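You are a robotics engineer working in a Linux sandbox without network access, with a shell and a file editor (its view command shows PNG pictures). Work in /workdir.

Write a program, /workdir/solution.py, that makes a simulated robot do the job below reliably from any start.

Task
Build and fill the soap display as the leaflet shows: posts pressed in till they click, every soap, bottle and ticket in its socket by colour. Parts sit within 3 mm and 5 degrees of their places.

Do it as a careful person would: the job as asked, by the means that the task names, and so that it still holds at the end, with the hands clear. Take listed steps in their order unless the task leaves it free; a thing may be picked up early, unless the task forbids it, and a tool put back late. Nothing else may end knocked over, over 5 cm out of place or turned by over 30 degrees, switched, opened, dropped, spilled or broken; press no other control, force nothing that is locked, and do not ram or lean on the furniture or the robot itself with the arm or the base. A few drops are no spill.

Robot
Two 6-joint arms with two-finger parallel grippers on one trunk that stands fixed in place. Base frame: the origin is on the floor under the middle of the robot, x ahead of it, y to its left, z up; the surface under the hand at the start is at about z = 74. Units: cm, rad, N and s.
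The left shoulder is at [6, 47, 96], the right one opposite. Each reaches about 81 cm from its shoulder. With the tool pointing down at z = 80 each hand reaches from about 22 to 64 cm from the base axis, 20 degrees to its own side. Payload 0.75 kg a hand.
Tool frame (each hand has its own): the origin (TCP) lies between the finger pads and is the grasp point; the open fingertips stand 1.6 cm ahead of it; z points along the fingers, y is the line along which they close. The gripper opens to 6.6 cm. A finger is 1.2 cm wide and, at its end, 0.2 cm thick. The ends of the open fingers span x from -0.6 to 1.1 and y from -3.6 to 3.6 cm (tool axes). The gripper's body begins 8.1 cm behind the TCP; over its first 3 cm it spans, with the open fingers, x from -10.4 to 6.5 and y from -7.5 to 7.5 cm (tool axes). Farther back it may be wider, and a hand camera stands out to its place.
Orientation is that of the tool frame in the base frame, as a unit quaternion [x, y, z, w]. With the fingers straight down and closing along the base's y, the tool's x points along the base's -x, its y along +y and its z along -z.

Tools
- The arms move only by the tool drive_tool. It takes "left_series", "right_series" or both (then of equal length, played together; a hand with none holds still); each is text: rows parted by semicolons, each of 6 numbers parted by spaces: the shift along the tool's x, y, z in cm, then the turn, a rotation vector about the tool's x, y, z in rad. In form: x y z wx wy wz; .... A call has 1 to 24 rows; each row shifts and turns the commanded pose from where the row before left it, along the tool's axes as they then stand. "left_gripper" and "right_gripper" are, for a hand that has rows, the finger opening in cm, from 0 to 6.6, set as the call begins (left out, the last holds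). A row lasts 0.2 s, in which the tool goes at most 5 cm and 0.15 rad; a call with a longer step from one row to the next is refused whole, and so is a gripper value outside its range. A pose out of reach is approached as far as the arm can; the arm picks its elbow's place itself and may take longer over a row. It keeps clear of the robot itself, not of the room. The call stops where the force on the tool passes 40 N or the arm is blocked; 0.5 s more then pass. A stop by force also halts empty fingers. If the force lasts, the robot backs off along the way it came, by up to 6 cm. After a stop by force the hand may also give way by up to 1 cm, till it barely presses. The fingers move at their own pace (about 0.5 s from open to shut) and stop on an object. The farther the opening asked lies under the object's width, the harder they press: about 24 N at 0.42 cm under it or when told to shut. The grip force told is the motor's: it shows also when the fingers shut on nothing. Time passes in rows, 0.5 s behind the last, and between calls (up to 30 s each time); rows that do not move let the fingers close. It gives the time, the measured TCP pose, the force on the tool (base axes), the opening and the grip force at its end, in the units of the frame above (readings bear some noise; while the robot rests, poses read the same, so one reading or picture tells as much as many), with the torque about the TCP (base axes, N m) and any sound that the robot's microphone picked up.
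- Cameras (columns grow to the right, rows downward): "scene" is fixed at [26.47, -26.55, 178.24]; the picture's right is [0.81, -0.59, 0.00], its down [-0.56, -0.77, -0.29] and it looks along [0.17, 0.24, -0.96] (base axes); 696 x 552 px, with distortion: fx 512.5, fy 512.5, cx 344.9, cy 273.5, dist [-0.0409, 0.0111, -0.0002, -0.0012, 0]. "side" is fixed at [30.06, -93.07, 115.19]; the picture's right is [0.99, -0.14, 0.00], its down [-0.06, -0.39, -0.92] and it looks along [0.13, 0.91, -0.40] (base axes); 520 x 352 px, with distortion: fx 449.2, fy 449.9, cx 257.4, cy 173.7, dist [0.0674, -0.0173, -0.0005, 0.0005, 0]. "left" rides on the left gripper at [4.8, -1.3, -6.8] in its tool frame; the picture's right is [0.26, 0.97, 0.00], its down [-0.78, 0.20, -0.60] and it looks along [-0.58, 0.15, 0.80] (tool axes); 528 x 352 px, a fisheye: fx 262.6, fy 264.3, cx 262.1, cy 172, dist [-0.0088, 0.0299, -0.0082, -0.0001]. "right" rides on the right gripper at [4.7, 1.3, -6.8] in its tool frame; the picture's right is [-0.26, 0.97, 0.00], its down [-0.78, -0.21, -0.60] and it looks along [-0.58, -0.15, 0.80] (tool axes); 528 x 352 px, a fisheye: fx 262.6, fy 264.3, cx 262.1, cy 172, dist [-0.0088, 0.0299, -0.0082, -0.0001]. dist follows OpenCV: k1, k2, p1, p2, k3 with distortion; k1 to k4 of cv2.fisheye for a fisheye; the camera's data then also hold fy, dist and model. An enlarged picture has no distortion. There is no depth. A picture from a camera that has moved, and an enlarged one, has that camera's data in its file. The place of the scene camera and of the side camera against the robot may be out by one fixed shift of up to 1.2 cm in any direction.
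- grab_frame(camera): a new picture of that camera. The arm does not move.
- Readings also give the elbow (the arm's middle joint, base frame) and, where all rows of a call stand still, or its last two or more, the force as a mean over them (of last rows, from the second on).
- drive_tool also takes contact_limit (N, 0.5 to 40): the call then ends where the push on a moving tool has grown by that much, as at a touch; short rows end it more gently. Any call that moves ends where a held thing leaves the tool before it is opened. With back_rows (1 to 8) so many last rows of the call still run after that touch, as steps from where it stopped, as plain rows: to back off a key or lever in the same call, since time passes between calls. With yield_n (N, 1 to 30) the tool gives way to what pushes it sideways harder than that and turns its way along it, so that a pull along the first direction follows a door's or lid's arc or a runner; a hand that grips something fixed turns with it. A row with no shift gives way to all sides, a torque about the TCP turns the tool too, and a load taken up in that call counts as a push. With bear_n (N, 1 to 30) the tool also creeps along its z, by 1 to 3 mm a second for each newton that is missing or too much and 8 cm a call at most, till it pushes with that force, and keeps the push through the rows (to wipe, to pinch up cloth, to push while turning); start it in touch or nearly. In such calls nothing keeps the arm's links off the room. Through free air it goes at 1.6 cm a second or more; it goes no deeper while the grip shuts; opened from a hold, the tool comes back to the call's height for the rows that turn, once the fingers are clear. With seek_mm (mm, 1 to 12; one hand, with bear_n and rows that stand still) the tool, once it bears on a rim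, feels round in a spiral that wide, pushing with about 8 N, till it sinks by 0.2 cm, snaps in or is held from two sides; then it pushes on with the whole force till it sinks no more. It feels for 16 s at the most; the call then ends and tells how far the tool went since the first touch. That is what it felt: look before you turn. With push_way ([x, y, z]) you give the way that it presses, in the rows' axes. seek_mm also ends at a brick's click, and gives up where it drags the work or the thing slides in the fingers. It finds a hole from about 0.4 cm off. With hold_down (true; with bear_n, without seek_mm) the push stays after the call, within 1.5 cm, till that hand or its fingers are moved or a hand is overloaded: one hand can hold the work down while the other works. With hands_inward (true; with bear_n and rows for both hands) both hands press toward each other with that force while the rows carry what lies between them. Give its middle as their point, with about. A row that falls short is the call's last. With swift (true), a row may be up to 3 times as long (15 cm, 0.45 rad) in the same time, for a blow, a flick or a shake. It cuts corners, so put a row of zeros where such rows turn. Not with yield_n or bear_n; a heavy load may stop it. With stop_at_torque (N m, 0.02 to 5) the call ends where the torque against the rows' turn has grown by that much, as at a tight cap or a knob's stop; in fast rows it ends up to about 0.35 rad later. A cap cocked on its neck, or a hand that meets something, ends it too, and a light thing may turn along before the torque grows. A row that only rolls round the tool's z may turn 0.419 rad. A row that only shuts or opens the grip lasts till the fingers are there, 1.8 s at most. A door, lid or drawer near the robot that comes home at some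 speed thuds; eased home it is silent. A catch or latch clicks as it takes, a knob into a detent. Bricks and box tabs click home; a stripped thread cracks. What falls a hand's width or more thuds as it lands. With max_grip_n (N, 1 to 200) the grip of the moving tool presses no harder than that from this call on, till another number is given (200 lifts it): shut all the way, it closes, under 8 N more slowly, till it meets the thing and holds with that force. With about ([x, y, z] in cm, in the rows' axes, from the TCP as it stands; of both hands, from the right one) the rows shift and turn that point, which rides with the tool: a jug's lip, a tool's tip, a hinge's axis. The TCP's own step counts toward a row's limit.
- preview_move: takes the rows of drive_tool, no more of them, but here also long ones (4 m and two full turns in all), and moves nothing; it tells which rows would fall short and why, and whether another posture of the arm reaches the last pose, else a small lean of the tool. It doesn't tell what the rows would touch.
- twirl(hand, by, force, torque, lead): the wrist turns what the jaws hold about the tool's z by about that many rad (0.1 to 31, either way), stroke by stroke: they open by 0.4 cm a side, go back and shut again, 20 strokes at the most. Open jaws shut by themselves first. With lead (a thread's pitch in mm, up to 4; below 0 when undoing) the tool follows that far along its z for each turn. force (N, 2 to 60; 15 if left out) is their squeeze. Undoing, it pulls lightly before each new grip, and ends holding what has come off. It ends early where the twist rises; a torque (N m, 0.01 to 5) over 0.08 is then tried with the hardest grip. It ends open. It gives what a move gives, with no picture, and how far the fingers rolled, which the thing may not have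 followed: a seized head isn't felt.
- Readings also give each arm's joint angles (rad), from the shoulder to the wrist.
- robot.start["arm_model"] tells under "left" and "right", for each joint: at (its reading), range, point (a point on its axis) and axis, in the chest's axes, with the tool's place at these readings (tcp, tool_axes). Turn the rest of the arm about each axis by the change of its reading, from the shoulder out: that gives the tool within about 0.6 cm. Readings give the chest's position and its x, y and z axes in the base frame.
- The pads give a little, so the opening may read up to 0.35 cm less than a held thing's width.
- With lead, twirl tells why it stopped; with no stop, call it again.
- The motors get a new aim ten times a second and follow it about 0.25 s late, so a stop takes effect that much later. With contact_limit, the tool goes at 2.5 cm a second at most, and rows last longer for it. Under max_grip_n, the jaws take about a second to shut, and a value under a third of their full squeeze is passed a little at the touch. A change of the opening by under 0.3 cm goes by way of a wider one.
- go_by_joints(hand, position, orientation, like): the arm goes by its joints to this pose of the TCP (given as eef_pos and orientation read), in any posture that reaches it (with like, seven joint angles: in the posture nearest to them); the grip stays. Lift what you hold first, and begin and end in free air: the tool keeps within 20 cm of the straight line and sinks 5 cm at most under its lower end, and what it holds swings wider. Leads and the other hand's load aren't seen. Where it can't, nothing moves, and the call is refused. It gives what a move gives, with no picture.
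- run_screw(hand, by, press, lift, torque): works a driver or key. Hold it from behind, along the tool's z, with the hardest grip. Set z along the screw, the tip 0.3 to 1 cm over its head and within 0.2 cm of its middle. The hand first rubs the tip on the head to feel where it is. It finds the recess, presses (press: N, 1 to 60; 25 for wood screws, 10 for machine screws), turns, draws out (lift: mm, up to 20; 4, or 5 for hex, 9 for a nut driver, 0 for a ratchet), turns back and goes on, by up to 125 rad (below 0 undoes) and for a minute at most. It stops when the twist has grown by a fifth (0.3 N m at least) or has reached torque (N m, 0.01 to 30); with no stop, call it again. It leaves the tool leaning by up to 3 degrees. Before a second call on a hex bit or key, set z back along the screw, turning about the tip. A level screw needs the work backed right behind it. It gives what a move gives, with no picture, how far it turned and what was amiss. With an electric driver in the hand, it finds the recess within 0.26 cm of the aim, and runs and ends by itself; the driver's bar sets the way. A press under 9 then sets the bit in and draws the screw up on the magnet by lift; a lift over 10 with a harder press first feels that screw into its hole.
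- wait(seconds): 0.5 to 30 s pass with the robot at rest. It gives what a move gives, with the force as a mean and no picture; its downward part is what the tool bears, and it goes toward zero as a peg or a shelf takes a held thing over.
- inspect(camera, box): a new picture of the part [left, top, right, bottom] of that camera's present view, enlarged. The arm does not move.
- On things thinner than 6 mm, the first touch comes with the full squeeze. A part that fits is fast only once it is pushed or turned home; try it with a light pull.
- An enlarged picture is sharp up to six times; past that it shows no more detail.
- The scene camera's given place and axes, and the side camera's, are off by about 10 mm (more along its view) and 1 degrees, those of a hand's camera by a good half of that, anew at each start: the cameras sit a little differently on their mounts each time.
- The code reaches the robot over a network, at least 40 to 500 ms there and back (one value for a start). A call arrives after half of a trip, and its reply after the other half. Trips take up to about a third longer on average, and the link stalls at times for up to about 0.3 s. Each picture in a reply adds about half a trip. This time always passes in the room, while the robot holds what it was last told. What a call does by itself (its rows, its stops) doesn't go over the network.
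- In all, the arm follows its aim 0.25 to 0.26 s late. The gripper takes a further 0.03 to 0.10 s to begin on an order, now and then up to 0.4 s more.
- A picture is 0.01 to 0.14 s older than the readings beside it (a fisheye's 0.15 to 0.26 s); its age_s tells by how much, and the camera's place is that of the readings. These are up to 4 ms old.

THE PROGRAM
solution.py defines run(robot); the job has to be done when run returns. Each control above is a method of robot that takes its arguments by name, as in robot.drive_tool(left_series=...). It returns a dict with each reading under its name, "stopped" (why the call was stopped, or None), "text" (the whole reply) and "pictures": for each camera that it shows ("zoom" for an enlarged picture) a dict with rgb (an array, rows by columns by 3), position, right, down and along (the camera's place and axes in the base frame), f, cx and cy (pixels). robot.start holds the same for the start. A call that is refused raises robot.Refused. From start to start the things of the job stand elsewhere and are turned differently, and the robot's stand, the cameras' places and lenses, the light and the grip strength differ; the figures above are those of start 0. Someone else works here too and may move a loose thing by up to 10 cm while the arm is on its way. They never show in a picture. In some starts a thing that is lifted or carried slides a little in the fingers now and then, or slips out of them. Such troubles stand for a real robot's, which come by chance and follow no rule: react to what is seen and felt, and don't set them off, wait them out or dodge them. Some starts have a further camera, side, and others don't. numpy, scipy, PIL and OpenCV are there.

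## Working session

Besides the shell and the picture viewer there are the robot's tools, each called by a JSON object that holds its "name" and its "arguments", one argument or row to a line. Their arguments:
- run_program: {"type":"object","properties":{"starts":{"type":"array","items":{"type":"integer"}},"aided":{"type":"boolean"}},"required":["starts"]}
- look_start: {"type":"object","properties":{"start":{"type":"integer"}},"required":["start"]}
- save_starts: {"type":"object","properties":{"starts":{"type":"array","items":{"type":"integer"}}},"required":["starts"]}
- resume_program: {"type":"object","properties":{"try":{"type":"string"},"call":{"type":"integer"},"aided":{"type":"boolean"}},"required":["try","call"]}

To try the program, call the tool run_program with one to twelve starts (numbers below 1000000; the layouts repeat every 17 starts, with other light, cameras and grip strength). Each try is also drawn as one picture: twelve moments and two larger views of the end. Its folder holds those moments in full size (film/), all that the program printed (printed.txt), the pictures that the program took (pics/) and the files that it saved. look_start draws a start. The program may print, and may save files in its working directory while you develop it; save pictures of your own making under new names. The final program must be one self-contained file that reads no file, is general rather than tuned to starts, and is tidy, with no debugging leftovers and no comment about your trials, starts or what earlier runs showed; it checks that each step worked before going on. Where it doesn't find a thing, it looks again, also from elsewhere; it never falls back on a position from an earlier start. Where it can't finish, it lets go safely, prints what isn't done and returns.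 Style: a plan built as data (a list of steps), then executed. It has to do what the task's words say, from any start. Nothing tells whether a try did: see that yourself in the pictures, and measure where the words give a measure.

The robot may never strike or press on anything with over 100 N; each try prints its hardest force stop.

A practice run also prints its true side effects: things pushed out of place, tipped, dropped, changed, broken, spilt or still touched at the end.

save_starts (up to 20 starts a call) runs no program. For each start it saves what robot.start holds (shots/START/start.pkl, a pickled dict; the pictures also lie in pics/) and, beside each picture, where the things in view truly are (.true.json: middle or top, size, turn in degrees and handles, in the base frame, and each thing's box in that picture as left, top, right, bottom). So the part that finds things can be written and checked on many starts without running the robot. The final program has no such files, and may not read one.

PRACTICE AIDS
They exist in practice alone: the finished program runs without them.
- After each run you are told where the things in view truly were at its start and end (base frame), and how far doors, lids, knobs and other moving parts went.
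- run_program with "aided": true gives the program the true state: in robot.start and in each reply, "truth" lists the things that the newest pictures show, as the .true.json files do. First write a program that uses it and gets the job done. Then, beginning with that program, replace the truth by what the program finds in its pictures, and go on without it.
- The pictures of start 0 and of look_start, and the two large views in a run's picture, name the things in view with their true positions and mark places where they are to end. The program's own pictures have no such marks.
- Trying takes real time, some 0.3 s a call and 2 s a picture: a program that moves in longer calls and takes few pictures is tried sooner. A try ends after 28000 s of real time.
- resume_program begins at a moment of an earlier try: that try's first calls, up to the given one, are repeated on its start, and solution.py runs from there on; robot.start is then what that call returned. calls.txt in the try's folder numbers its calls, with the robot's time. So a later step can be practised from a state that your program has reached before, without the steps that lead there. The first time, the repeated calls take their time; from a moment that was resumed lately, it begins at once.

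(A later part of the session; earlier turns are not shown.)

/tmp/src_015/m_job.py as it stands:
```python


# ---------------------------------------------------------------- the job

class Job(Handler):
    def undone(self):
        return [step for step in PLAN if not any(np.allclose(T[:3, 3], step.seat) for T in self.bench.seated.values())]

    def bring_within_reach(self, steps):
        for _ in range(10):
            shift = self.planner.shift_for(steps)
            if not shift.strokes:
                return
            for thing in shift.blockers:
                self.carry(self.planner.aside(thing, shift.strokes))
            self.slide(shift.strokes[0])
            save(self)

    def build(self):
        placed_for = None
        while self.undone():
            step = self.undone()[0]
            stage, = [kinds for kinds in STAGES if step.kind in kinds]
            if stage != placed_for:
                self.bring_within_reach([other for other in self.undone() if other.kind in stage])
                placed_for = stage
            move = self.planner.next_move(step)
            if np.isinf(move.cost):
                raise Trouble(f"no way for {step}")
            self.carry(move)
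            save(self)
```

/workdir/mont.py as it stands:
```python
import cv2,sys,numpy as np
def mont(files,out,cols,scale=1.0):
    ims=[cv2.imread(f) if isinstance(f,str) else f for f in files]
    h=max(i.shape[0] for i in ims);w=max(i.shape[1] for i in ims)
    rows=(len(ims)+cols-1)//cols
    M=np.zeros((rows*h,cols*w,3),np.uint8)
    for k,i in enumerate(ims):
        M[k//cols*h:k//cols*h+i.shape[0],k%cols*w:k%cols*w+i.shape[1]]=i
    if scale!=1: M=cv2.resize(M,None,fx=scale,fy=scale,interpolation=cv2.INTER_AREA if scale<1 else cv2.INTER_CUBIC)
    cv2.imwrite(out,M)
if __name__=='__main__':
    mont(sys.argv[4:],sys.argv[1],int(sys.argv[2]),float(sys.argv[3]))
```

```bash
cd /workdir && cat src/k_watch.py src/l_handle.py
```

```text
# ---------------------------------------------------------------- watching the work

Sighting = namedtuple("Sighting", "T seat share")  # where a part and its seat are; how much of its contour was found

# the ways in which a part can come to rest
RESTS = {"soap": [UPRIGHT, ON_FACE, ON_SIDE], "bottle": [UPRIGHT, ON_FACE], "ticket": [UPRIGHT, ON_FACE],
         "support": [ON_SIDE, ON_FACE], "post": [ON_FACE, ON_SIDE], "shelf": [UPRIGHT, ON_FACE, UPTURNED],
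         "header": [UPRIGHT, ON_FACE]}


def sits(sighting, step, slack=1.0):
    """Whether a part was seen in its seat; only the header is not centred by its sockets."""
    off = gap(np.eye(4), inv(sighting.seat) @ sighting.T)
    along = 0.14 if step.kind == "header" else 0.4
    return bool(np.all(np.abs(off[:5]) < slack * np.array([along, 0.4, 0.33, 0.1, 0.1])))


class Watcher(Worker):
    def look(self, arm, marks, screens, keep_off, liking):
        """Bring a hand's camera to a free place from which it sees some points; `liking` rates its lines of sight."""
        random, tries, target = self.planner.random, 8000, marks.mean(0)
        R = (about_z(random.uniform(0, 7, tries)) @ about_y(math.pi - random.uniform(0.2, 1.55, tries))
             @ about_z(random.uniform(0, 7, tries)))
        T = pose(target - random.uniform(22, 58, (tries, 1)) * R[..., 2], R) @ inv(arm.mount)
        q = arm.chain.postures(T[T[:, 2, 3] > TABLE + 12]).reshape(-1, 6)
        q = np.vstack([arm.q, q[arm.chain.strain(q) < 2.5][:2000]])
        q = q[Router(arm, stacked(self.bench.obstacles() + keep_off), 5.0).room(q) > 5.0][:500]
        cameras, way = arm.chain.forward(q) @ arm.mount, np.linalg.norm((q - arm.q) * Router.SWEEP, axis=1)
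        eyes, sights = cameras[:, :3, 3], unit(target - cameras[:, :3, 3])
        hidden = blocked(np.repeat(eyes, len(marks), 0), np.tile(marks, (len(q), 1)), screens).reshape(-1, len(marks)).mean(1)
        merit = (liking(sights) - 2 * hidden - np.linalg.norm(target - eyes, axis=1) / 70 - way / 1000 - 0.2 * (way > 0)
                 - 9 * (np.sum(sights * cameras[:, :3, 2], 1) < 0.98))
        for best in np.argsort(-merit)[:3]:
            with contextlib.suppress(NoWay):
                if way[best] > 0:
                    self.travel(arm, q[best], 4.0)
                    log("  look", arm, len(q), "hidden", hidden[best], "dist", norm(target - eyes[best]), sights[best].round(1))
                break
        if arm.opening < 6.3:
            arm.grip(6.6)

    def watch(self, arm, thing, T, postures):
        """Bring an arm's camera to see a part's lower end at T, across the view of the other hand in its first posture."""
        other, random = self.other(arm), self.planner.random
        edges = thing.shape.edges[:, :3]
        marks = apply(T, random.choice(edges[edges[:, 2] < 2.5], 30)) + random.uniform(1.3, 2.6, (30, 1)) * EZ
        tool = other.chain.forward(postures[0])
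        its_sight = unit(marks.mean(0) - (tool @ other.mount)[:3, 3])
        self.look(arm, marks, self.bench.standing(but=[thing]) + other.boxes(postures[0]),
                  [b for q in (other.q, *postures) for b in other.boxes(q)] + thing.boxes(T),
                  lambda sights: 0.3 * np.abs(sights @ tool[:3, 1]) - (sights @ its_sight) ** 2 - (sights[:, 2] + 0.55) ** 2)

    def views_of(self, thing, near=None):
        """Pictures of a thing by the hand that is near it, by hands that look at it, and from above if the arms allow."""
        scene, views = self.bench.scene, []
        points = np.vstack([thing.corners(), thing.T[:3, 3] + CORNERS * (5, 5, 2)])
        for arm in sorted(self.arms, key=lambda one: one is not near):
            camera = arm.tool() @ arm.mount
            if arm is near or unit(thing.T[:3, 3] - camera[:3, 3]) @ camera[:3, 2] > 0.9:
                views.append(arm.view(None if arm is near else points))
                views[-1].hidden_by += self.other(arm).boxes()
        screens = [b for arm in self.arms for b in arm.boxes()]
        if np.mean(blocked(scene.whole.T[:3, 3], thing.corners(), screens)) < 0.5:
            for view in filter(None, [scene.close_up(points)]):
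                view.hidden_by = screens
                views.append(view)
        return views

    def examine(self, thing):
        """Pictures of a resting thing by both hands, each from where it sees best."""
        for arm in self.arms:
            self.watch(arm, thing, thing.T, [self.other(arm).q])
        return self.views_of(thing)

    def measure(self, views, thing, covariance, step):
        """Locate a part together with the display, and with that the seat that a step has for it."""
        bench = self.bench
        owners = [part for part in bench.seated if part.kind == step.into]
        free = {view: spread(0.08, 0.002) for view in views}
        free[bench.base] = on_its_level(bench.base, 0.3, 0.02)
        priors = {body: body.T for body in free}
        search(bench.base, free[bench.base], contours(views, [part for part in bench.display() if part is not thing], bench.things))
        bench.follow_base()
        for part in owners:
            free[part] = spread([0.08, 0.08, 0.04], [0.012, 0.012 * (part.kind != "shelf") + 0.002, 0.01], part.T)
        free[thing] = covariance
        for part in (*owners, thing):
            priors[part] = part.T
            search(part, free[part], contours(views, [part], bench.things))
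        fit = Fit(views, [thing, bench.base, *owners], free, bench.things, priors)
        snap(fit, views, "m")
        log("  measure", [np.round(fit.support(thing, v), 2) for v in views], "base", [fit.support(bench.base, v)[1] for v in views],
            gap(priors[bench.base], bench.base.T)[[0, 1, 5]], "sd", np.sqrt(np.diag(fit.doubt(thing)))[:3].round(2))
        seat = bench.base.T @ pose(step.seat)
        if owners:
            rims = [np.r_[bench.seated[part][:2, 3] if len(owners) > 1 else step.seat[:2], step.seat[2] + step.depth] for part in owners]
            nominal = apply(bench.base.T, rims)
            seen = np.array([apply(part.T @ inv(bench.seated[part]), rim) for part, rim in zip(owners, rims)])
            turn = wrap(heading(seen[-1] - seen[0]) - heading(nominal[-1] - nominal[0]))
            log("  owners", (seen - nominal).round(2).tolist(), [np.round(fit.support(p), 2) for p in owners])
            seat = nudged(seat, np.r_[(seen - nominal).mean(0), 0, 0, turn])
        sighting = Sighting(thing.T, seat, fit.best_share(thing))
        bench.follow_base()
        return sighting

    def check_seated(self, views, thing, step):
        """Whether pictures show a part in its seat."""
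        sighting = self.measure(views, thing, spread(0.2, 0.03, thing.T), step)
        log("  verify", thing, gap(np.eye(4), inv(sighting.seat) @ sighting.T).round(2), sighting.share)
        return sighting.share > 0.45 and sits(sighting, step, 1.5)

    def sight(self, arm, thing):
        """Place a resting thing more exactly, by a picture of the hand's camera."""
        before = thing.T
        share = self.bench.locate([arm.view()], thing, on_its_level(thing, 0.4, 0.08))
        log("  sight", thing, share, gap(before, thing.T)[[0, 1, 5]])
        if share < 0.4:
            thing.T = before
            raise Trouble(f"the {thing} is no longer where it was")

    def take_stock(self, suspects=()):
        """With the arms out of the way, check where everything is, and find again what has moved."""
        bench = self.bench
        self.park()
        top = bench.scene.overview()
        bench.locate_display([top], 1.0, 0.1)
        for thing in bench.loose():
            before = thing.T
            share = 0 if thing in suspects else bench.locate([top], thing, on_its_level(thing, 0.3, 0.05))
            if share < 0.55:
                log("  stock: lost", thing, share)
                thing.T = before
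                bench.lose(thing)
        for thing, step in bench.done():
            share = bench.locate([top], thing, spread(0.1, 0.01, thing.T))
            bench.follow_base()
            log("  stock: seated", thing, share)
            if thing.kind != "post" and (share < 0.55 or thing in suspects) and not self.check_seated(self.examine(thing), thing, step):
                bench.lose(thing)
        for thing in list(bench.missing):
            if not any(self.find(thing, view) for view in itertools.chain([top], self.other_overviews(thing))):
                print(f"The {thing} is nowhere to be seen.")

    def other_overviews(self, thing):
        """The table as the hands see it: first round a thing's last known place, then on either side."""
        for place in (thing.middle(), (42, 25), (42, -25)):
            for arm in self.arms:
                other, marks = self.other(arm), (*place[:2], TABLE + 3) + CORNERS * (6, 6, 0)
                self.park(other)
                self.look(arm, marks, self.bench.standing(), other.boxes(), lambda sights: -2 * sights[:, 2])
                yield Overview([arm.view()])

    def find(self, thing, top):
        """Seek a missing part in an overview, and settle how it lies by closer looks."""
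        bench, last = self.bench, thing.T
        for guesses in bench.guesses(top, thing):
            thing.T = guesses[0]
            bench.things.append(thing)
            try:
                views, fits = self.examine(thing), []
                for thing.T in guesses:
                    for tilt in (0.01, 0.15):
                        share = bench.locate(views, thing, spread([0.5, 0.5, 3 * tilt], [tilt, tilt, 0.1], pose(thing.middle()), thing.T[:3, 3]))
                        fits.append((share - 0.4 * tilt - 0.01 * norm(gap(last, thing.T)[3:]), thing.T))
            finally:
                bench.things.remove(thing)
            merit, thing.T = max(fits, key=lambda fit: fit[0])
            log("  find", thing, np.round([f[0] for f in fits], 2), thing.middle().round(1), thing.T[:3, 2].round(2))
            if merit > 0.5:
                bench.missing.remove(thing)
                bench.things.append(thing)
                return True
        thing.T = last
        return False


# ---------------------------------------------------------------- taking, seating and sliding

HOLDER_DEPTHS = {"header": 1.6, "ticket": 1.0}


class Handler(Watcher):
    def reach_for(self, arm, thing, hold, q, width):
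        """Bring the fingers round a thing and shut them."""
        self.travel(arm, arm.chain.nearest(stand_off(thing.T @ hold), q))
        arm.move(stand_off(thing.T @ hold, 3), opening=width + SPREAD_TO_TAKE)
        self.sight(arm, thing)
        T = thing.T @ hold
        try:
            arm.glide(line(arm.tool(), stand_off(T, 0), 1.0) + [stand_off(T, 0)] + line(stand_off(T, 0), T, 0.6))
            arm.settle(T, 0.25)
            if norm(gap(arm.tool(), T)[:3]) > 0.45:
                raise Trouble(f"the fingers do not get round the {thing}")
            arm.grip(0)
            log("  shut", gap(arm.tool(), T)[:3].round(2), arm.opening, width)
            if not max(width - 0.55, 0.1) < arm.opening < width + 0.3:
                raise Trouble(f"the fingers did not close on the {thing} as they should")
        except Trouble:
            self.let_go(arm, thing)
            raise

    def let_go(self, arm, thing):
        """Open the fingers as far as the neighbours allow, and back off."""
        T, obstacles, width = arm.tool(), stacked(self.bench.standing(but=[thing, self.bench.base])), arm.opening + 0.2
        for spread_ in (1.5, 1.1, 0.8, SPREAD_TO_LEAVE):
            local, halves = stacked(finger_boxes(width + spread_))
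            if clearance(T @ local, halves, obstacles) > 0.25:
                break
        arm.held = None
        arm.grip(width + spread_)
        arm.glide(line(T, stand_off(T, 0), 0.6) + line(stand_off(T, 0), stand_off(T), 1.0), rest=False)

    def gauge(self, move):
        """Find how the part lies in the hand, and where it is to go."""
        arm, thing, bench = move.arm, move.thing, self.bench
        views, was = self.views_of(thing, arm), arm.in_hand
        thing.T = arm.tool() @ was
        covariance = spread([0.45, 0.15, 0.45], [0.025, 0.1, 0.025], arm.tool() @ pose(PAD), thing.T[:3, 3])
        if move.step:
            sighting = self.measure(views, thing, covariance, move.step)
        else:
            share = bench.locate(views, thing, covariance)
            sighting = Sighting(thing.T, move.goal, share)
        if sighting.share > 0.3:
            arm.in_hand = inv(arm.tool()) @ sighting.T
        thing.T = arm.tool() @ arm.in_hand
        log("  gauge", sighting.share, "pad", apply(inv(arm.in_hand), PAD).round(2), "turn", gap(was, arm.in_hand)[3:].round(2),
            "off", gap(np.eye(4), inv(sighting.seat) @ thing.T).round(2), arm.opening)
        return sighting

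    def hover(self, arm, T, bias):
        """Lower the part to a pose till the readings put it well in line; give the bias that its commands need."""
        for again in range(5):
            arm.glide([nudged(shifted(T, height * EZ), bias) @ inv(arm.in_hand) for height in (0.7, 0.7, 0.35, 0)], rest=False)
            off = gap(T, arm.held.T)
            log("   hover", off.round(2), arm.force.round(0))
            if norm(off[:2]) + abs(off[5]) * arm.held.shape.blocks[0][1][0] < 0.1 + 0.02 * again:
                break
            bias = np.clip(bias - 0.7 * off, -0.4, 0.4)
        return bias

    def sink(self, arm, seat, depth, bias):
        """Lower the part by short steps till it rests, pushing harder once it is in its socket; give its height."""
        push, off, trace = 0, gap(seat, arm.held.T), []
        for _ in range(int(off[2] / 0.2) + 12):
            aim, before = np.r_[0.5 * off[:2], off[2] - 0.45, 0, 0, 0], off[2]
            arm.glide([nudged(seat, aim + bias) @ inv(arm.in_hand)], rest=False, push=push)
            off = gap(seat, arm.held.T)
            trace.append("%.2f %.2f %.2f %.0f|" % (*off[:3], arm.force[2]))
            inside = off[2] < depth - 0.25
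            limit = 16 if inside and depth and arm.held.kind == "post" else 8 if inside and off[2] > 0.25 else 4 * (off[2] > 0.25)
            push += 4 * (before - off[2] < 0.12)
            if push > limit or off[2] < -1.2 or "snap" in arm.sounds:
                break
        log("   sink", *trace, arm.sounds)
        arm.glide([arm.tool()], rest=False)
        return off[2]

    def place(self, move):
        """Carry the held part over its goal and lower it, trying round about till it is felt and seen to be home."""
        arm, thing, step = move.arm, move.thing, move.step
        depth = step.depth if step else HOLDER_DEPTHS.get(thing.kind, 0)
        seat, bias = move.goal, np.zeros(6)
        arm.move(shifted(arm.tool(), LIFT * EZ), 1.0)
        self.travel(arm, arm.chain.nearest(shifted(seat, (depth + 3) * EZ) @ inv(arm.in_hand), move.put.q))
        if step:
            self.bring_observer(move)
        for attempt in range(16 if step else 4):
            arm.move(shifted(seat, (depth + 1.4) * EZ) @ inv(arm.in_hand), 1.0, rest=False)
            seat = self.gauge(move).seat
            local, halves = stacked(hand_boxes(arm.opening))
            if step and clearance(seat @ inv(arm.in_hand) @ local, halves, stacked(self.bench.obstacles(but=[thing]))) < -0.4:
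                raise Trouble(f"the {thing} has shifted too far in the fingers")
            aim = shifted(seat, 0.06 * math.sqrt(max(attempt - 1, 0)) * about_z(2.4 * attempt)[:, 0])
            bias = self.hover(arm, shifted(aim, (depth + 0.3) * EZ), bias) if depth else bias
            height = self.sink(arm, aim, depth, bias)
            if "snap" in arm.sounds or height < 0.6 and not step:
                return
            if height < 0.4 and thing.kind != "post":
                sighting = self.gauge(move)
                if sighting.share > 0.3 and sits(sighting, step):
                    return
        raise Trouble(f"the {thing} does not go home")

    def put_back(self, move):
        """Return the held part to where it was taken; failing that, lower it till it rests where it is."""
        arm = move.arm
        try:
            self.place(move)
        except Trouble:
            if arm.held:
                self.sink(arm, move.thing.resting(move.thing.T[:3, :3], move.thing.middle()), 0, np.zeros(6))

    def bring_observer(self, move, *postures):
        arm, T = move.arm, move.goal @ move.put.hold
        at_work = [arm.chain.nearest(tool, move.put.q) for tool in (shifted(T, 2.5 * EZ), T, stand_off(T), shifted(T, 7 * EZ))]
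        self.watch(self.other(arm), move.thing, move.goal, at_work + list(postures))

    def carry(self, move):
        arm, thing, step = move.arm, move.thing, move.step
        log("=== carry", thing, step and step.seat, arm, move.cost, "pad", apply(move.put.hold, PAD).round(1), "dir", move.put.hold[:3, 2].round(1))
        if step:
            self.bring_observer(move, move.take.q)
        self.reach_for(arm, thing, move.take.hold, move.take.q, move.width)
        back = move._replace(goal=thing.T @ move.take.hold @ inv(move.put.hold), put=move.take, step=None)
        arm.held, arm.in_hand, arm.held_width = thing, inv(move.put.hold), arm.opening
        try:
            self.place(move)
        except Trouble as trouble:
            log("  while placing:", trouble)
            if "snap" not in arm.sounds:
                if arm.held:
                    self.put_back(back)
                raise
        finally:
            self.let_go(arm, thing)
        if step:
            self.bench.seated[thing] = pose(step.seat)
            self.bench.follow_base()
            if not self.check_seated(self.views_of(thing, arm), thing, step):
                raise Trouble(f"the {thing} does not seem to sit right")
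        else:
            thing.T = thing.resting(squared_up(thing.T[:3, :3]), thing.middle(), thing.corners(move.goal)[:, 2].min())
            self.sight(arm, thing)

    def slide(self, stroke):
        """Grip a wall of the base and draw it along a path, leading by as much as the soft arm falls behind."""
        arm, base, grip = stroke.arm, self.bench.base, stroke.grip
        log("=== slide", arm, apply(grip.T, PAD).round(1), gap(stroke.path[0], stroke.path[-1])[[0, 1, 5]])
        self.park(self.other(arm))
        self.reach_for(arm, base, grip.T, stroke.q, grip.width)
        hold, lead = inv(base.T) @ arm.tool(), np.zeros(3)
        tools = base.T @ inv(stroke.path[0]) @ stroke.path @ hold
        marks = [*range(0, len(tools) - 1, 3), len(tools) - 1, len(tools) - 1]
        try:
            for a, b in zip(marks, marks[1:]):
                arm.glide([shifted(T, lead) for T in line(tools[a], tools[b], 0.9)], rest=False)
                behind = gap(arm.tool() @ pose(PAD), tools[b] @ pose(PAD))
                log("   behind", behind.round(2), arm.force.round(0), arm.opening)
                lead += 0.7 * behind[:3]
                if norm(lead) > 5 or arm.opening < grip.width - 0.8:
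                    break
            arm.glide([arm.tool()])
        finally:
            R = about_z(heading((arm.tool() @ inv(hold))[:3, 0]))
            base.T = pose(np.r_[(apply(arm.tool(), PAD) - R @ apply(hold, PAD))[:2], base.T[2, 3]], R)
            self.bench.follow_base()
            self.let_go(arm, base)
        views, felt = [arm.view(), self.bench.scene.close_up(base.corners())], base.T
        views[1].hidden_by = arm.boxes()
        self.bench.locate_display(views[1:], 1.0, 0.12)
        share = self.bench.locate_display(views, 0.2, 0.025)
        log("  slid: to plan", gap(stroke.path[-1], base.T)[[0, 1, 5]], "to felt", gap(felt, base.T)[[0, 1, 5]], share)
        if share < 0.45:
            raise Trouble("the base is not where the hand left it")
```

```bash
cd /workdir && cat src/m_job.py dev/full.py dev/rec.py dev/lib.py build.sh dev/sm dev/st dev/lr dev/ed.py
```

```text
# ---------------------------------------------------------------- the job

MOST_SETBACKS, MOST_ACTIONS, MOST_STROKES = 6, 40, 12  # for each step


class Job(Handler):
    def __init__(self, robot):
        super().__init__(robot)
        self.setbacks, self.actions, self.strokes = Counter(), Counter(), Counter()
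        self.arranged_for = None

    def prepare(self):
        for last in (False, False, True):
            try:
                self.park()
                self.bench.survey()
                return self.calibrate()
            except Trouble as trouble:
                if last:
                    raise
                print(f"Looking again, as {trouble}.")

    def undone(self):
        done = [step for _, step in self.bench.done()]
        return [step for step in PLAN if step not in done]

    def agenda(self):
        """The steps left, without those that lack their part or their socket or have failed too often."""
        undone, agenda = self.undone(), []
        for step in undone:
            spare = len(self.planner.parts_for(step)) - sum(other[:2] == step[:2] for other in agenda)
            if spare > 0 and self.setbacks[step] < MOST_SETBACKS and self.actions[step] < MOST_ACTIONS and \
                    all(other in agenda for other in undone if other.kind == step.into):
                agenda.append(step)
        return agenda

    def next_actions(self, agenda):
        """What to do next toward the first step: its next transfer, or whatever leads up to the base's next stroke."""
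        step = agenda[0]
        stage, = [kinds for kinds in STAGES if step.kind in kinds]
        move = self.planner.next_move(step)
        if (stage != self.arranged_for or np.isinf(move.cost)) and self.strokes[step] < MOST_STROKES:
            actions = self.planner.arrangement([other for other in agenda if other.kind in stage])
            strokes = [i for i, action in enumerate(actions) if isinstance(action, Stroke)]
            self.strokes[step] += bool(strokes)
            self.arranged_for = None if strokes else stage
            if actions:
                return actions[:strokes[0] + 1] if strokes else actions
        if np.isinf(move.cost):
            raise Trouble(f"there is no way to bring the {move.thing} to its seat")
        return [move]

    def advance(self, agenda):
        """Work toward the first step of the agenda; after any trouble, take stock."""
        step, action = agenda[0], None
        try:
            for action in self.next_actions(agenda):
                self.actions[step] += 1
                for arm in self.arms:
                    arm.sounds = ""
                (self.slide if isinstance(action, Stroke) else self.carry)(action)
                if any("thud" in arm.sounds for arm in self.arms):
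                    raise Trouble("something was heard to fall")
        except Trouble as trouble:
            print(f"Taking stock, as {trouble}.")
            self.setbacks[step] += 1
            suspects = [action.thing] if isinstance(action, Transfer) else []
            if suspects:
                self.planner.shun(action.thing.kind, action.put.hold)
            elif action:
                self.planner.shun("base", action.grip.T)
            save(self, "trouble%d" % REC.n)
            self.recover(suspects)
        save(self)

    def recover(self, suspects=()):
        for last in (False, False, True):
            try:
                return self.take_stock(suspects)
            except Trouble as trouble:
                if last:
                    raise
                print(f"Backing off, as {trouble}.")
                self.raise_hands()

    def raise_hands(self):
        for arm in self.arms:
            with contextlib.suppress(Trouble):
                if arm.tool()[2, 3] < TABLE + 30 and not arm.parked():
                    arm.move(shifted(stand_off(arm.tool()), 2 * EZ))

    def build(self):
        """Carry out the plan, then check the whole display and mend what is amiss."""
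        if self.bench.missing:
            self.recover()
        for _ in range(4):
            if not self.agenda():
                break
            while self.agenda():
                self.advance(self.agenda())
            self.recover(self.bench.all("header"))

    def withdraw(self):
        for _ in range(3):
            with contextlib.suppress(Trouble):
                return self.park()
            self.raise_hands()
def run(robot):
    w=Job(Rec(robot))
    def go(): w.prepare();save(w,'cal');w.build()
    finish(w,go)


# ---- development recorder
import pickle, time, builtins, traceback, sys, os
class Rec:
    def __init__(self, robot, n=0):
        global REC
        REC=self
        self._r=robot; self.start=robot.start; self.Refused=robot.Refused; self.truth=None
        self._f=open('calls.pkl','wb'); self.n=n; self.t=0; self._save('start',{},robot.start)
    def _save(self,name,k,r):
        r=dict(r)
        if r.get('pictures'):
            r['pictures']={c:dict(p,rgb=cv2.imencode('.png',p['rgb'],[cv2.IMWRITE_PNG_COMPRESSION,1])[1]) for c,p in r['pictures'].items()}
        pickle.dump((name,k,r),self._f); self._f.flush()
    def __getattr__(self,name):
        fn=getattr(self._r,name)
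        def call(**k):
            r=fn(**k); self.n+=1; self.t=r.get('time',self.t); self._save(name,k,r); self.truth=r.get('truth',self.truth)
            if r.get('stopped') or r.get('sound') or r.get('sounds'): log('  !!',name,r.get('stopped'),r.get('sound'),r.get('sounds'))
            return r
        return call
_logf=None;REC=None;_t0=time.time()
def log(*a):
    global _logf
    if _logf is None: _logf=open('log.txt','w')
    with np.printoptions(precision=3,suppress=True,linewidth=250):
        builtins.print('[%d %.0f]'%((REC.n,REC.t) if REC else (0,0)),*[round(float(x),3) if isinstance(x,float) else x for x in a],file=_logf,flush=True)
class _P(pickle.Pickler):
    def persistent_id(s,o):
        if isinstance(o,Rec): return ('robot',)
        if isinstance(o,Shape): return ('shape',[k for k,v in SHAPES.items() if v is o][0])
        if isinstance(o,type) and globals().get(o.__name__) is o and o.__module__==Rec.__module__: return ('class',o.__name__)
class _U(pickle.Unpickler):
    def persistent_load(s,i):
        if i==('class','FixedCamera'): return SceneCamera
        return REC if i[0]=='robot' else SHAPES[i[1]] if i[0]=='shape' else globals()[i[1]]
def save(w,name=None):
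    if not name: w.bench.top=None
    top=getattr(w.bench,'top',None)
    if top: top.maps={}
    with open('state_%s.pkl'%(name or REC.n),'wb') as f: _P(f).dump((REC.n,w.__dict__))
    log('saved',name or '','real %.0f'%(time.time()-_t0),truth_note(w))
def load(cls,robot,path):
    r=Rec(robot) if robot else None
    n,d=_U(open(path,'rb')).load();w=cls.__new__(cls);w.__dict__.update(d)
    if r: r.n=n
    w.planner=Planner(w.arms,w.bench)
    for a in w.arms: a.sounds=''
    if not hasattr(w.arms[0],'lens'):
        f=open(os.path.dirname(path)+'/calls.pkl','rb');C=[pickle.load(f) for _ in range(n)]
        for a in w.arms:
            V=[View(dict(c[2]['pictures'][a.side],rgb=cv2.imdecode(c[2]['pictures'][a.side]['rgb'],1))) for c in C if c[0]=='grab_frame' and c[1]['camera']==a.side]
            a.lens=V[0];a.lens.grey=np.median([v.grey for v in V],axis=0)
    return w
def show(p,level=150):
    i=(p['rgb'] if isinstance(p,dict) else p)[:,:,::-1].astype(float); return np.ascontiguousarray(np.clip(i*level/np.percentile(i,80),0,255).astype(np.uint8))
def draw(fit,view,scale=1):
    im=cv2.resize(show(view.rgb),None,fx=scale,fy=scale,interpolation=cv2.INTER_CUBIC)
    for c in fit.contours:
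        if c.view is view:
            for p,b in zip(view.project(apply(c.thing.T,c.points)),c.belief):
                cv2.circle(im,tuple((((p+.5)*scale-.5)*8).astype(int)),6,(0,255,0) if b>.4 else (0,0,255),-1,cv2.LINE_AA,3)
    return im
def snap(fit,views,name):
    os.makedirs('fit',exist_ok=True)
    for i,v in enumerate(views): cv2.imwrite('fit/%04d_%s_%d.jpg'%(REC.n,name,i),draw(fit,v))
def truth_note(w):
    if not REC.truth: return ''
    B=[t for t in REC.truth if t['name']=='display base']
    if not B or not w.bench.seated: return ''
    B=pose(np.array(B[0]['centre'])+1.1*EZ,about_z(np.radians(B[0]['yaw'])));x,T=list(w.bench.seated.items())[-1]
    c=(x.corners(T).max(0)+x.corners(T).min(0))/2
    t=min(REC.truth,key=lambda t:norm(apply(inv(B),t['centre'])-c))
    e=apply(inv(B),t['centre'])-c
    return 'TRUTH %s %s tilt %s'%(t['name'],e.round(1),t.get('tilt')) if norm(e)<2 else ''
def resume(robot):
    """load the saved state that fits the robot's present readings"""
    import glob,json
    key=json.load(open('/workdir/dev/resume.json'))
    return load(Job,robot,key)
def print(*a): log('PRINT',*a)
def reload(robot,path):
    w=load(Job,robot,path)
    for k in('setbacks','actions','strokes'): w.__dict__.setdefault(k,Counter())
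    w.__dict__.setdefault('arranged_for',None);w.bench.__dict__.setdefault('missing',[])
    return w
def finish(w,fn):
    try: fn()
    except Exception: log(traceback.format_exc())
    try:
        w.withdraw();log('DONE; undone:',[(s.paint,s.kind) for s in w.undone()])
    except Exception: log(traceback.format_exc())
import glob,pickle,sys,os,json
for _f in sorted(glob.glob('/workdir/src/*.py')): exec(compile(open(_f).read(),_f,'exec'))
exec(compile(open('/workdir/dev/rec.py').read(),'rec','exec'))
print=builtins.print
def log(*a): print(*a)
def snap(*a): pass
sys.path.insert(0,'/workdir')
from mont import mont
np.set_printoptions(precision=3,suppress=True,linewidth=200)
def calls(run):
    f=open(glob.glob(f'/workdir/runs/*{run}')[0]+'/calls.pkl','rb');out=[]
    while True:
        try: out.append(pickle.load(f))
        except Exception: return out
def pic(c,cam=None):
    p=c[2]['pictures'];p=dict(p[cam] if cam else list(p.values())[0])
    p['rgb']=cv2.imdecode(p['rgb'],1);return p
def show(p,level=150):
    i=(p['rgb'] if isinstance(p,dict) else p)[:,:,::-1].astype(float); return np.ascontiguousarray(np.clip(i*level/np.percentile(i,80),0,255).astype(np.uint8))
def chains(st):
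    ch=pose(st['chest position'],np.array(st['chest axes']).T)
    return {s:Chain(st['arm_model'][s],ch) for s in('left','right')}
def readT(r,s): return pose(r[s+'_eef_pos'],Rotation.from_quat(r[s+'_orientation']).as_matrix())
def draw(fit,view,scale=1):
    im=cv2.resize(show(view.rgb),None,fx=scale,fy=scale,interpolation=cv2.INTER_CUBIC)
    for c in fit.contours:
        if c.view is view:
            for p,b in zip(view.project(apply(c.thing.T,c.points)),c.belief):
                cv2.circle(im,tuple((((p+.5)*scale-.5)*8).astype(int)),8,(0,255,0) if b>.4 else (0,0,255),-1,cv2.LINE_AA,3)
    return im
def truth_things(tr):
    out=[]
    for t in tr:
        n=t['name'].split();R=about_z(np.radians(t['yaw']));c=np.array(t['centre'])
        foot=c-[0,0,t['size'][2]/2]
        if n[-1]=='base': out.append(Thing('base','wood',pose(c+[0,0,1.1],R)))
        elif n[-1]=='shelf': out.append(Thing('shelf','wood',pose(foot,R)))
        elif n[-1]=='board': out.append(Thing('header','teal',pose(foot,R)))
        elif n[-1]=='box': out.append(Thing('soap',n[0],pose(foot,R)))
        elif n[-1]=='ticket': out.append(Thing('ticket',n[0],pose(foot,R)))
    return out
def readq(ch,r,h):
    T=readT(r,h);q=np.array(r[h+'_joint angles'])[JOINTS]
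    W=np.r_[[1/.006]*3,[1/.0006]*3];J=ch.jacobian(q)*W[:,None]
    return q+np.linalg.solve(J.T@J+np.eye(6)/.0004**2,J.T@(W*gap(ch.forward(q),T)))
def rect(v,O,a,b,ra,rb,s,gam=1):
    A,B=np.meshgrid(np.arange(*ra,1/s),np.arange(*rb,1/s));im=v.sample(v.project(np.array(O,float)+A[...,None]*a+B[...,None]*b),v.rgb)
    im=np.clip((im[...,::-1]/150.)**gam*255,0,255).astype(np.uint8).copy()
    for i in range(int(np.ceil(ra[0])),int(ra[1])+1):
        for j in range(int(np.ceil(rb[0])),int(rb[1])+1):
            if s>8 or i%10==j%10==0: cv2.circle(im,(int((i-ra[0])*s),int((j-rb[0])*s)),2 if i%5==0 and j%5==0 else int(s>15),(0,0,255) if i==0 or j==0 else (0,255,255),-1)
    return im
class Replay:
    """replays recorded calls in order (skipping those of other names)"""
    class Refused(Exception): pass
    def __init__(s,run):
        s.C=calls(run);s.i=0;s.start=s.dec(s.C[0][2])
    def dec(s,r):
        r=dict(r)
        if r.get('pictures'): r['pictures']={c:dict(p,rgb=cv2.imdecode(p['rgb'],1)) for c,p in r['pictures'].items()}
        return r
    def __getattr__(s,name):
        def call(**k):
            s.i+=1
            while s.C[s.i][0]!=name: s.i+=1
            return s.dec(s.C[s.i][2])
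        return call
def state(s,name='cal',cls=None): return load(cls or Handler,None,sorted(glob.glob(f'/workdir/runs/*{s}/state_{name}.pkl'))[-1])
def plan_pic(b,extra=(),bg=True,sc=.45):
    top=b.top;im=show(top.rgb) if bg else np.full(top.rgb.shape,200,np.uint8)
    for boxes,col in [(b.clutter,(0,0,255)),([x for t in b.things for x in t.boxes()],(0,120,0))]+list(extra):
        for T,h in boxes:
            P=apply(T,CORNERS*h);P[:,2]=TABLE
            cv2.polylines(im,[cv2.convexHull(np.int32(top.project(P)))],True,col,2)
    return cv2.resize(im[250:,250:],None,fx=sc,fy=sc,interpolation=cv2.INTER_AREA)
class Pics:
    """a robot that hands out the pictures taken just before call n"""
    def __init__(s,C,n):
        s.P={};i=n
        while C[i][0] in('grab_frame','inspect'): s.P[C[i][1]['camera']]=C[i];i-=1
    def grab_frame(s,camera,box=None): return {'pictures':{camera:pic(s.P[camera]),'zoom':pic(s.P[camera])}}
    inspect=grab_frame
def at_state(run,n,C=None):
    w=load(Job,None,glob.glob(f'/workdir/runs/*{run}')[0]+f'/state_{n}.pkl');r=Pics(C or calls(run),n)
    for o in (*w.arms,w.bench.scene): o.robot=r
    V={}
    for a in w.arms:
        if a.side in r.P: V[a.side]=a.view();V[a.side].hidden_by+=w.other(a).boxes()
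    if 'scene' in r.P: V['scene']=w.bench.scene.picture();V['scene'].hidden_by=w.arms[0].boxes()+w.arms[1].boxes()
    return w,V
def states(run): return sorted(int(f.split('_')[-1][:-4]) for f in glob.glob(f'/workdir/runs/*{run}/state_[0-9]*.pkl'))
#!/bin/bash
cd /workdir; cat src/*.py dev/rec.py ${1:-/tmp/e.py} > solution.py; python3 -c "import ast;ast.parse(open('solution.py').read())"
#!/bin/bash
for d in /workdir/runs/$1_start*; do echo "## $(basename $d) $(grep -o 'real [0-9]*' $d/log.txt | tail -1)"; grep -E "PRINT|Error|DONE|!!" $d/log.txt | sed -E 's/PRINT (Taking stock, as )?(the )?//; s/^\[([0-9]+) [0-9]+\]/\1/' | cut -c1-${2:-110} | awk '{k=$0;sub(/^[0-9]+ /,"",k); if(k==p){printf ",%s",$1}else{printf "\n  %s",$0};p=k}END{print ""}' | sed '/^$/d'; done
#!/usr/bin/env python3
import sys,glob,re
for d in sorted(glob.glob(f'/workdir/runs/{sys.argv[1]}_start*')):
    out=[]
    for blk in re.split(r'(?=\[\d+ \d+\] === )',open(d+'/log.txt').read())[1:]:
        h=blk.split('\n')[0].split()
        if h[3]=='slide': out.append('>');continue
        n=blk.count(' sink ')
        out.append(('~' if h[6]=='None' else '')+h[5][:2]+str(n)+('@'+h[0][1:] if n>3 else ''))
    print(d[-3:],*out)
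#!/bin/bash
# dev/lr run from to [width]
/workdir/dev/lg $1 | awk -v a=$2 -v b=$3 '{n=substr($1,2)+0; if(n>=a&&n<=b)print}' | sed -E 's/^\[([0-9]+) [0-9]+\]/\1/; s/-\. /0 /g; s/-\.\]/0]/g; s/\.\]/]/g; s/,//g' | cut -c1-${4:-200}
def ed(f,*pairs):
    import glob
    p=glob.glob(f'/workdir/src/{f}*')[0] if '/' not in f else f
    s=open(p).read()
    for a,b in zip(pairs[::2],pairs[1::2]):
        if isinstance(a,tuple):
            i=s.index(a[0]);j=s.index(a[1],i) if a[1] else len(s);s=s[:i]+b+s[j:]
        else:
            assert s.count(a)==1,(s.count(a),a)
            s=s.replace(a,b)
    open(p,'w').write(s)
```

```bash
cd /workdir && dev/sm 017 100; dev/st 017; df -h /workdir | tail -1
```

```text
## 017_start170 real 2481
  1255 DONE; undone: []
## 017_start171 real 4071
  496 white post does not go home.,722
  1105 orange bottle does not go home.,1290
  1760 green ticket has shifted too far in the fingers.
  1868 The white bottle is nowhere to be seen.,2210
  2214 DONE; undone: [('white', 'bottle')]
## 017_start172 real 2793
  1161 purple ticket does not go home.
  1231 DONE; undone: []
## 017_start173 real 3935
  100   !! go_by_joints stopped (right hand): the held thing left the tool; the commanded pose is now 
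  102 wood support has slipped out of the fingers.
  162   !! drive_tool stopped in row 1 (right hand): the held thing left the tool; the commanded pose 
  164 wood support has slipped out of the fingers.
  226 fingers do not get round the wood support.
  765 teal header does not go home.,1035
  1239 white bottle is no longer where it was.
  1458   !! drive_tool stopped in row 6 (left hand): the held thing left the tool; the commanded pose 
  1460 yellow soap has slipped out of the fingers.
  1886 DONE; undone: []
## 017_start174 real 2233
  881 green ticket has shifted too far in the fingers.
  1030 DONE; undone: []
## 017_start175 real 2355
  579 there is no way to bring the green soap to its seat.,596,611,627,644,654
  1030 DONE; undone: [('green', 'soap')]
## 017_start176 real 3288
  372 teal header does not seem to sit right.
  601   !! drive_tool stopped in row 14 (left hand): the held thing left the tool; the commanded pose 
  603 orange bottle does not go home.
  732 The orange bottle is nowhere to be seen.
  1372 green ticket does not go home.
  1449 The orange bottle is nowhere to be seen.,1645
  1649 DONE; undone: [('orange', 'bottle')]
## 017_start178 real 3734
  165 wood support is no longer where it was.
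  298 white post does not seem to sit right.
  611 teal header does not go home.
  803 orange bottle is no longer where it was.,838
  1432 green ticket does not go home.
  1577 The green ticket is nowhere to be seen.,1803
  1806 DONE; undone: [('green', 'ticket')]
## 017_start179 real 4297
  239 white post has slipped out of the fingers.
  597 white post does not go home.,906,1226
  1266 white post is no longer where it was.
  1585 white post does not go home.
  1628 white post has slipped out of the fingers.
  1843   !! drive_tool stopped in row 6 (left hand): the held thing left the tool; the commanded pose 
  1845 yellow soap has slipped out of the fingers.
  2306 blue ticket does not go home.
  2520 DONE; undone: [('white', 'post'), ('teal', 'header')]
## 017_start180 real 3023
  929 blue ticket does not go home.,1191
  1221 there is no way to bring the blue ticket to its seat.,1245,1263,1278
  1341 DONE; undone: [('blue', 'ticket')]
## 017_start184 real 5718
  102 fingers do not get round the wood support.
  341 base is not where the hand left it.
  532 The wood support is nowhere to be seen.,665
  733 The wood shelf is nowhere to be seen.
  738 wood base is no longer where it was.
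  879 The wood support is nowhere to be seen.,1002
  1060 The wood shelf is nowhere to be seen.
  1090 wood base is no longer where it was.
  1241 The wood support is nowhere to be seen.
  1320 there is no way to bring the wood support to its seat.,1422
  1464 wood base is no longer where it was.,1505
  1540 there is no way to bring the wood support to its seat.,1577,1610,1646,1683,1718,1755
  2540 The wood support is nowhere to be seen.
  2549 DONE; undone: [('wood', 'support'), ('wood', 'support'), ('wood', 'shelf'), ('orange', 'bottle'
## 017_start186 real 3328
  187   !! go_by_joints stopped (right hand): the held thing left the tool; the commanded pose is now 
  189 wood shelf has slipped out of the fingers.
  376   !! drive_tool stopped in row 3 (right hand): the force on the tool passed its limit at 44 N (t
  376 right arm was stopped (stopped in row 3 (right hand): the force on the tool passed its limit at 
  812 fingers do not get round the yellow soap.,861,909,955,1003,1050
  1447 DONE; undone: [('yellow', 'soap')]
170 > su2 ~su1 su2 sh1 ~po1 ~po1 > > > po3 po2 he3 bo1 bo3 bo1 bo1 so1 so1 so1 so1 so1 ti1 ti4@772 ti7@835 ti7@927 ti9@1021 he2
171 > su2 su1 sh5@167 > > po1 po17@297 po17@523 po1 he6@778 bo21@887 bo1 bo1 bo1 ~bo9@1224 ~bo1 bo4@1339 ~so1 so1 so1 ~so2 so1 so1 ~so1 so1 ti1 ti1 ti5@1682 ti2 ti9@1907 ~ti1 ti2
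172 > ~su1 su1 ~su1 su1 sh1 > ~po1 > ~po1 po2 po1 he3 bo1 bo1 bo1 bo1 so2 so1 so1 so1 so1 ti1 ti1 ti4@797 ti4@860 ti21@915 ti1
173 > su0 su1 su0 su1 su2 sh1 ~so1 ~po1 > > po1 po2 he17@534 he17@796 he5@1076 bo1 bo1 bo0 bo1 bo1 so3 so3 so1 so1 so1 so1 ti1 ti4@1674 ti1 ti2 ti2
174 ~su1 su7@94 su1 sh1 > > ~po1 po1 po1 he2 bo1 bo1 bo1 bo1 so1 so1 so1 ~so1 so1 so1 ti2 ti1 ti10@785 ti1 ti1 ti1
175 > su1 su1 sh1 ~po1 > > po2 po1 he4@307 bo1 bo2 bo1 bo1 so1 so1 so1 so1 ti2 ti1 ti7@790 ti7@880 ti1
176 > su1 su2 sh1 > > > > po1 po1 he3 bo16@398 bo1 bo1 bo1 so1 so1 so1 so1 so1 ti2 ti1 ti19@1138 ti1 ti1 ti1
178 ~po1 > > su1 su0 su1 sh1 > po1 po1 he17@344 he2 bo1 bo1 bo1 bo0 bo0 bo1 so1 so2 ~so1 so1 so1 so1 ti1 ti1 ti21@1166 ti2 ti1
179 ~su1 su1 ~su1 su1 sh1 > ~po0 > > > po17@320 po17@629 po17@934 po0 po17@1301 po0 po1 bo1 bo1 bo1 bo1 so1 so0 so1 so2 so1 so1 ti1 ti1 ti1 ti17@2089 ti1 ti1
180 ~po1 > su1 su1 sh1 > po1 po1 he1 bo1 bo1 bo1 bo1 so1 so1 so1 so2 so1 ti2 ti1 ti1 ti20@698 ti18@957 ti1
184 > su0 su1 ~su1 su1 sh3 ~po1 > > > > > > > > po2 po1 he4@1901 so1 so1 so1 so2 ~so1 so1 ti1 ti1 ti1 ti3 ~ti1 ti1
186 su1 ~su1 su3 sh0 sh1 ~po1 > ~so1 > > > > po1 po2 he8@500 bo1 bo1 bo1 bo1 so1 so0 so0 so0 so0 so0 so0 so1 so1 so1 ti1 ti2 ti6@1244 ti1 ti2
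/dev/vda        252G   14G   68G  17% /
```

```bash
cd /workdir && dev/lr 017_start170 772 930 230 | head -90
```

```text
772 measure [[.62 40] [.76 58] [.92 70]] base [109 54 64] [.024 .114 .005] sd [.06 .06 .03]
772 verify pink ticket [-.07 -.03 .3 -.03 .02 .01] .886
772 saved real 1617 TRUTH pink price ticket [0 0 ] tilt 0
772 === carry yellow ticket (-5.6 -6.7 -1.2 left arm .868 pad [. . 2.6] dir [. .5 -.9]
776 sight yellow ticket .746 [-.044 .041 .034]
779 shut [.15 . .04] 3.2 3.3
780 refused swing [.833 .635 1.567 -.642 .689 -1.801] [.844 .254 1.469 -.172 .702 1.134]
786 measure [[.97 32] [.88 64]] base [62 53] [0 -.035 .003] sd [.08 .07 .05]
786 gauge .889 pad [.06 -.12 2.48] turn [0 -.01 0] off [.08 .21 2.81 -.01 -.01 -.01] 3.2
787 hover [-.1 -.13 .07 0 0 0] [. 0 3]
788 hover [-.09 . -.1 . . ] [-4. 2. 2]
791 sink -.05 -.03 1.23 4| .18 -.11 1.24 5| .21 -.14 1.23 10| 
795 measure [[.97 32] [.91 67]] base [59 53] [.034 .031 -.001] sd [.08 .07 .05]
795 gauge .889 pad [.08 -.15 2.48] turn [0 . ] off [.03 -.01 2.51 -.01 0 0] 3.2
796 hover [0 .01 .04 . 0 ] [-1. -1. 3]
801 sink -.03 .10 1.12 4| .04 .07 .77 3| .05 .10 .31 2| .06 .08 .03 5| .09 .03 .02 9| 
804 measure [[.36 17] [.83 29]] base [71 54] [-.01 -.063 ] sd [.08 .09 .04]
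804 gauge .763 pad [-.21 .03 2.31] turn [0 -.2 .01] off [.17 -.66 .26 -.2 . ] 3.2
808 measure [[.97 32] [.89 67] [.78 56]] base [51 60 68] [-.083 -.133 .003] sd [.06 .06 .03]
808 gauge .889 pad [.04 -.09 2.76] turn [-.01 .22 -.01] off [-.48 .46 2.12 .22 -.01 .01] 3.2
809 hover [-.14 .44 -.41 .01 .01 .01] [-6. 7. 3]
810 hover [.19 .11 -.03 0 0 ] [-6. 6. 2]
811 hover [.19 -.08 .22 -.01 0 0] [0 . 3]
812 hover [-.08 -.05 0 . . ] [-4. 2. 3]
816 sink -.16 -.01 .96 4| .14 -.27 .96 5| .13 -.29 .94 9| .15 -.35 .91 12| 
820 measure [[.97 35] [.86 71]] base [62 52] [.091 .198 -.002] sd [.07 .07 .04]
820 gauge .897 pad [. -.15 2.4] turn [.01 -.02 ] off [.31 .24 2.79 -.02 .01 ] 3.2
821 hover [-.42 -.5 .05 . . -.01] [-2. 2. 3]
822 hover [-.06 -.04 -.04 . . ] [-3. 2. 3]
827 sink -.07 -.02 1.05 4| -.06 -.08 .77 5| -.07 -.00 .35 4| -.05 -.06 .11 4| -.04 -.06 .07 8| 
830 measure [[.53 19] [.81 39]] base [69 56] [-.038 -.106 -.001] sd [.08 .07 .04]
830 gauge .765 pad [-.09 -.18 2.4] turn [-.01 .01 -.01] off [.04 .03 .09 .01 -.01 ] 3.2
835 measure [[.75 46] [.93 67] [.94 68]] base [79 70 76] [-.081 -.023 -.001] sd [.06 .06 .03]
835 verify yellow ticket [-.05 .03 .01 .01 . 0] .907
835 saved real 1746 TRUTH yellow price ticket [0 . ] tilt 0
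835 === carry green ticket (0.0 -6.7 -1.2 left arm .725 pad [. . 2.6] dir [. .3 -.9]
839 sight green ticket .974 [-.024 -.02 .018]
841 shut [.19 -.1 .13] 3.2 3.3
842 refused swing [.903 .533 1.702 -.417 .749 -1.911] [.859 .519 1.421 .208 .916 2.582]
849 measure [[.88 28] [.07 5]] base [63 72] [.035 .013 .002] sd [.16 .09 .11]
849 gauge .8 pad [. .01 2.4] turn [.01 -.15 -.01] off [-.12 -.21 3.01 -.15 .01 .02] 3.2
850 hover [-.01 -.15 .09 -.01 -.01 0] [. -3. 3]
851 hover [-.3 .09 -.1 .01 .01 ] [-2. 2. 3]
852 hover [-.13 .07 -.27 . . 0] [-5. 4. 3]
853 hover [.06 .06 -.03 . . ] [-4. 4. 3]
856 sink .11 .04 1.15 3| .20 -.06 1.14 5| .29 -.14 1.11 9| 
860 measure [[.54 26] [.97 68]] base [47 68] [-.012 -.011 -.001] sd [.06 .07 .03]
860 gauge .932 pad [.11 -.11 2.52] turn [.01 .13 .01] off [-.22 .42 2.39 .13 .01 0] 3.2
861 hover [.27 .23 -.04 . . .01] [-4. 6. 2]
862 hover [.21 .11 .07 . 0 .01] [-2. 3. 3]
863 hover [.13 -.1 .13 0 0 0] [0 1. 3]
864 hover [.02 -.02 .07 0 . ] [-3. 4. 3]
867 sink -.07 .07 1.13 3| .05 -.11 1.04 5| .07 -.14 1.02 10| 
871 measure [[.56 25] [.46 30]] base [72 70] [-.038 -.004 .001] sd [.07 .07 .04]
871 gauge .521 pad [.18 -.09 2.6] turn [.01 -.01 ] off [-.03 -.03 2.21 -.01 . -.01] 3.2
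872 hover [-.03 -.24 .2 -.01 . 0] [1. -1. 3]
873 hover [-.03 -.05 -.01 . . 0] [1. -2. 3]
878 sink .01 -.01 1.04 2| .08 -.05 .91 7| .13 -.17 .92 8| .20 -.27 .91 11| .23 -.29 .91 13| 
882 measure [[.51 23] [.58 39]] base [59 57] [.019 .082 -.001] sd [.07 .07 .04]
882 gauge .557 pad [.26 -.06 2.59] turn [0 .01 0] off [.06 .1 2.35 . -.01 -.01] 3.2
883 hover [.14 0 .08 . 0 0] [2. -1. 3]
884 hover [.01 .1 -.1 0 0 ] [2. -2. 2]
888 sink -.02 .05 .94 3| -.01 .02 .93 8| .01 .04 .86 12| .03 .02 .83 16| 
892 measure [[.44 14] [.57 37]] base [76 62] [.1 .01 0] sd [.09 .08 .08]
892 gauge .544 pad [. -.16 2.24] turn [-.01 -.01 0] off [.34 -.17 2.57 -.02 -.02 ] 3.2
893 hover [-.03 .05 .02 0 0 0] [1. -1. 4]
896 sink -.02 .05 1.20 4| .02 .00 1.19 7| .03 -.00 1.19 12| 
900 measure [[.49 19] [.63 42]] base [75 73] [-.092 -.11 .001] sd [.07 .07 .05]
900 gauge .6 pad [.11 -.13 2.46] turn [0 . 0] off [.01 -.3 1.99 -.01 -.01 -.01] 3.2
901 hover [-.19 .34 -.35 .01 .01 0] [-5. 5. 2]
902 hover [.13 .01 .06 0 0 ] [-2. 2. 4]
903 hover [.09 -.1 .1 0 0 ] [0 1. 3]
906 sink -.05 -.02 1.08 2| .11 -.30 1.03 6| .11 -.29 1.03 7| 
910 measure [[.43 15] [.66 44]] base [73 59] [.074 .098 0] sd [.09 .08 .08]
910 gauge .629 pad [-.03 -.16 2.18] turn [-.01 .01 -.01] off [.43 .13 2.75 . -.01 ] 3.2
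911 hover [-.04 -.15 .1 0 0 ] [-2. 2. 3]
912 hover [-.27 -.04 -.15 . .01 0] [-5. 5. 2]
913 hover [-.19 -.08 .01 . . -.01] [-3. 3. 2]
914 hover [.04 -.06 -.04 . -.01 0] [-4. 4. 2]
919 sink .07 -.09 1.17 2| .06 -.09 .87 3| .06 -.04 .52 3| .05 -.07 .10 4| .07 -.10 .09 7| 
922 measure [[.44 17] [.46 13]] base [64 55] [-.006 -.057 ] sd [.1 .25 .08]
922 gauge .419 pad [-.2 -.25 2.15] turn [.01 .06 .01] off [.1 .21 .18 .06 .01 0] 3.2
927 measure [[.56 22] [.47 34] [.49 35]] base [110 82 81] [-.056 .006 0] sd [.06 .07 .03]
927 verify green ticket [-.07 .02 .01 .01 .01 0] .524
927 saved real 1924 TRUTH green price ticket [0 0 ] tilt 0
927 === carry blue ticket (5.6 -6.7 -1.2 left arm .557 pad [. . 2.6] dir [. .3 -.9]
928 look right arm 500 hidden .2 dist 47.239 [.7 .3 -.7]
```

```bash
cd /workdir && d=runs/017_start170/fit; python3 mont.py v/a.png 4 0.95 $d/0849_m_0.jpg $d/0849_m_1.jpg $d/0860_m_0.jpg $d/0860_m_1.jpg $d/0871_m_0.jpg $d/0871_m_1.jpg $d/0892_m_0.jpg $d/0892_m_1.jpg $d/0804_m_0.jpg $d/0804_m_1.jpg $d/0927_m_0.jpg $d/0927_m_1.jpg
```

```text
(no output)
```

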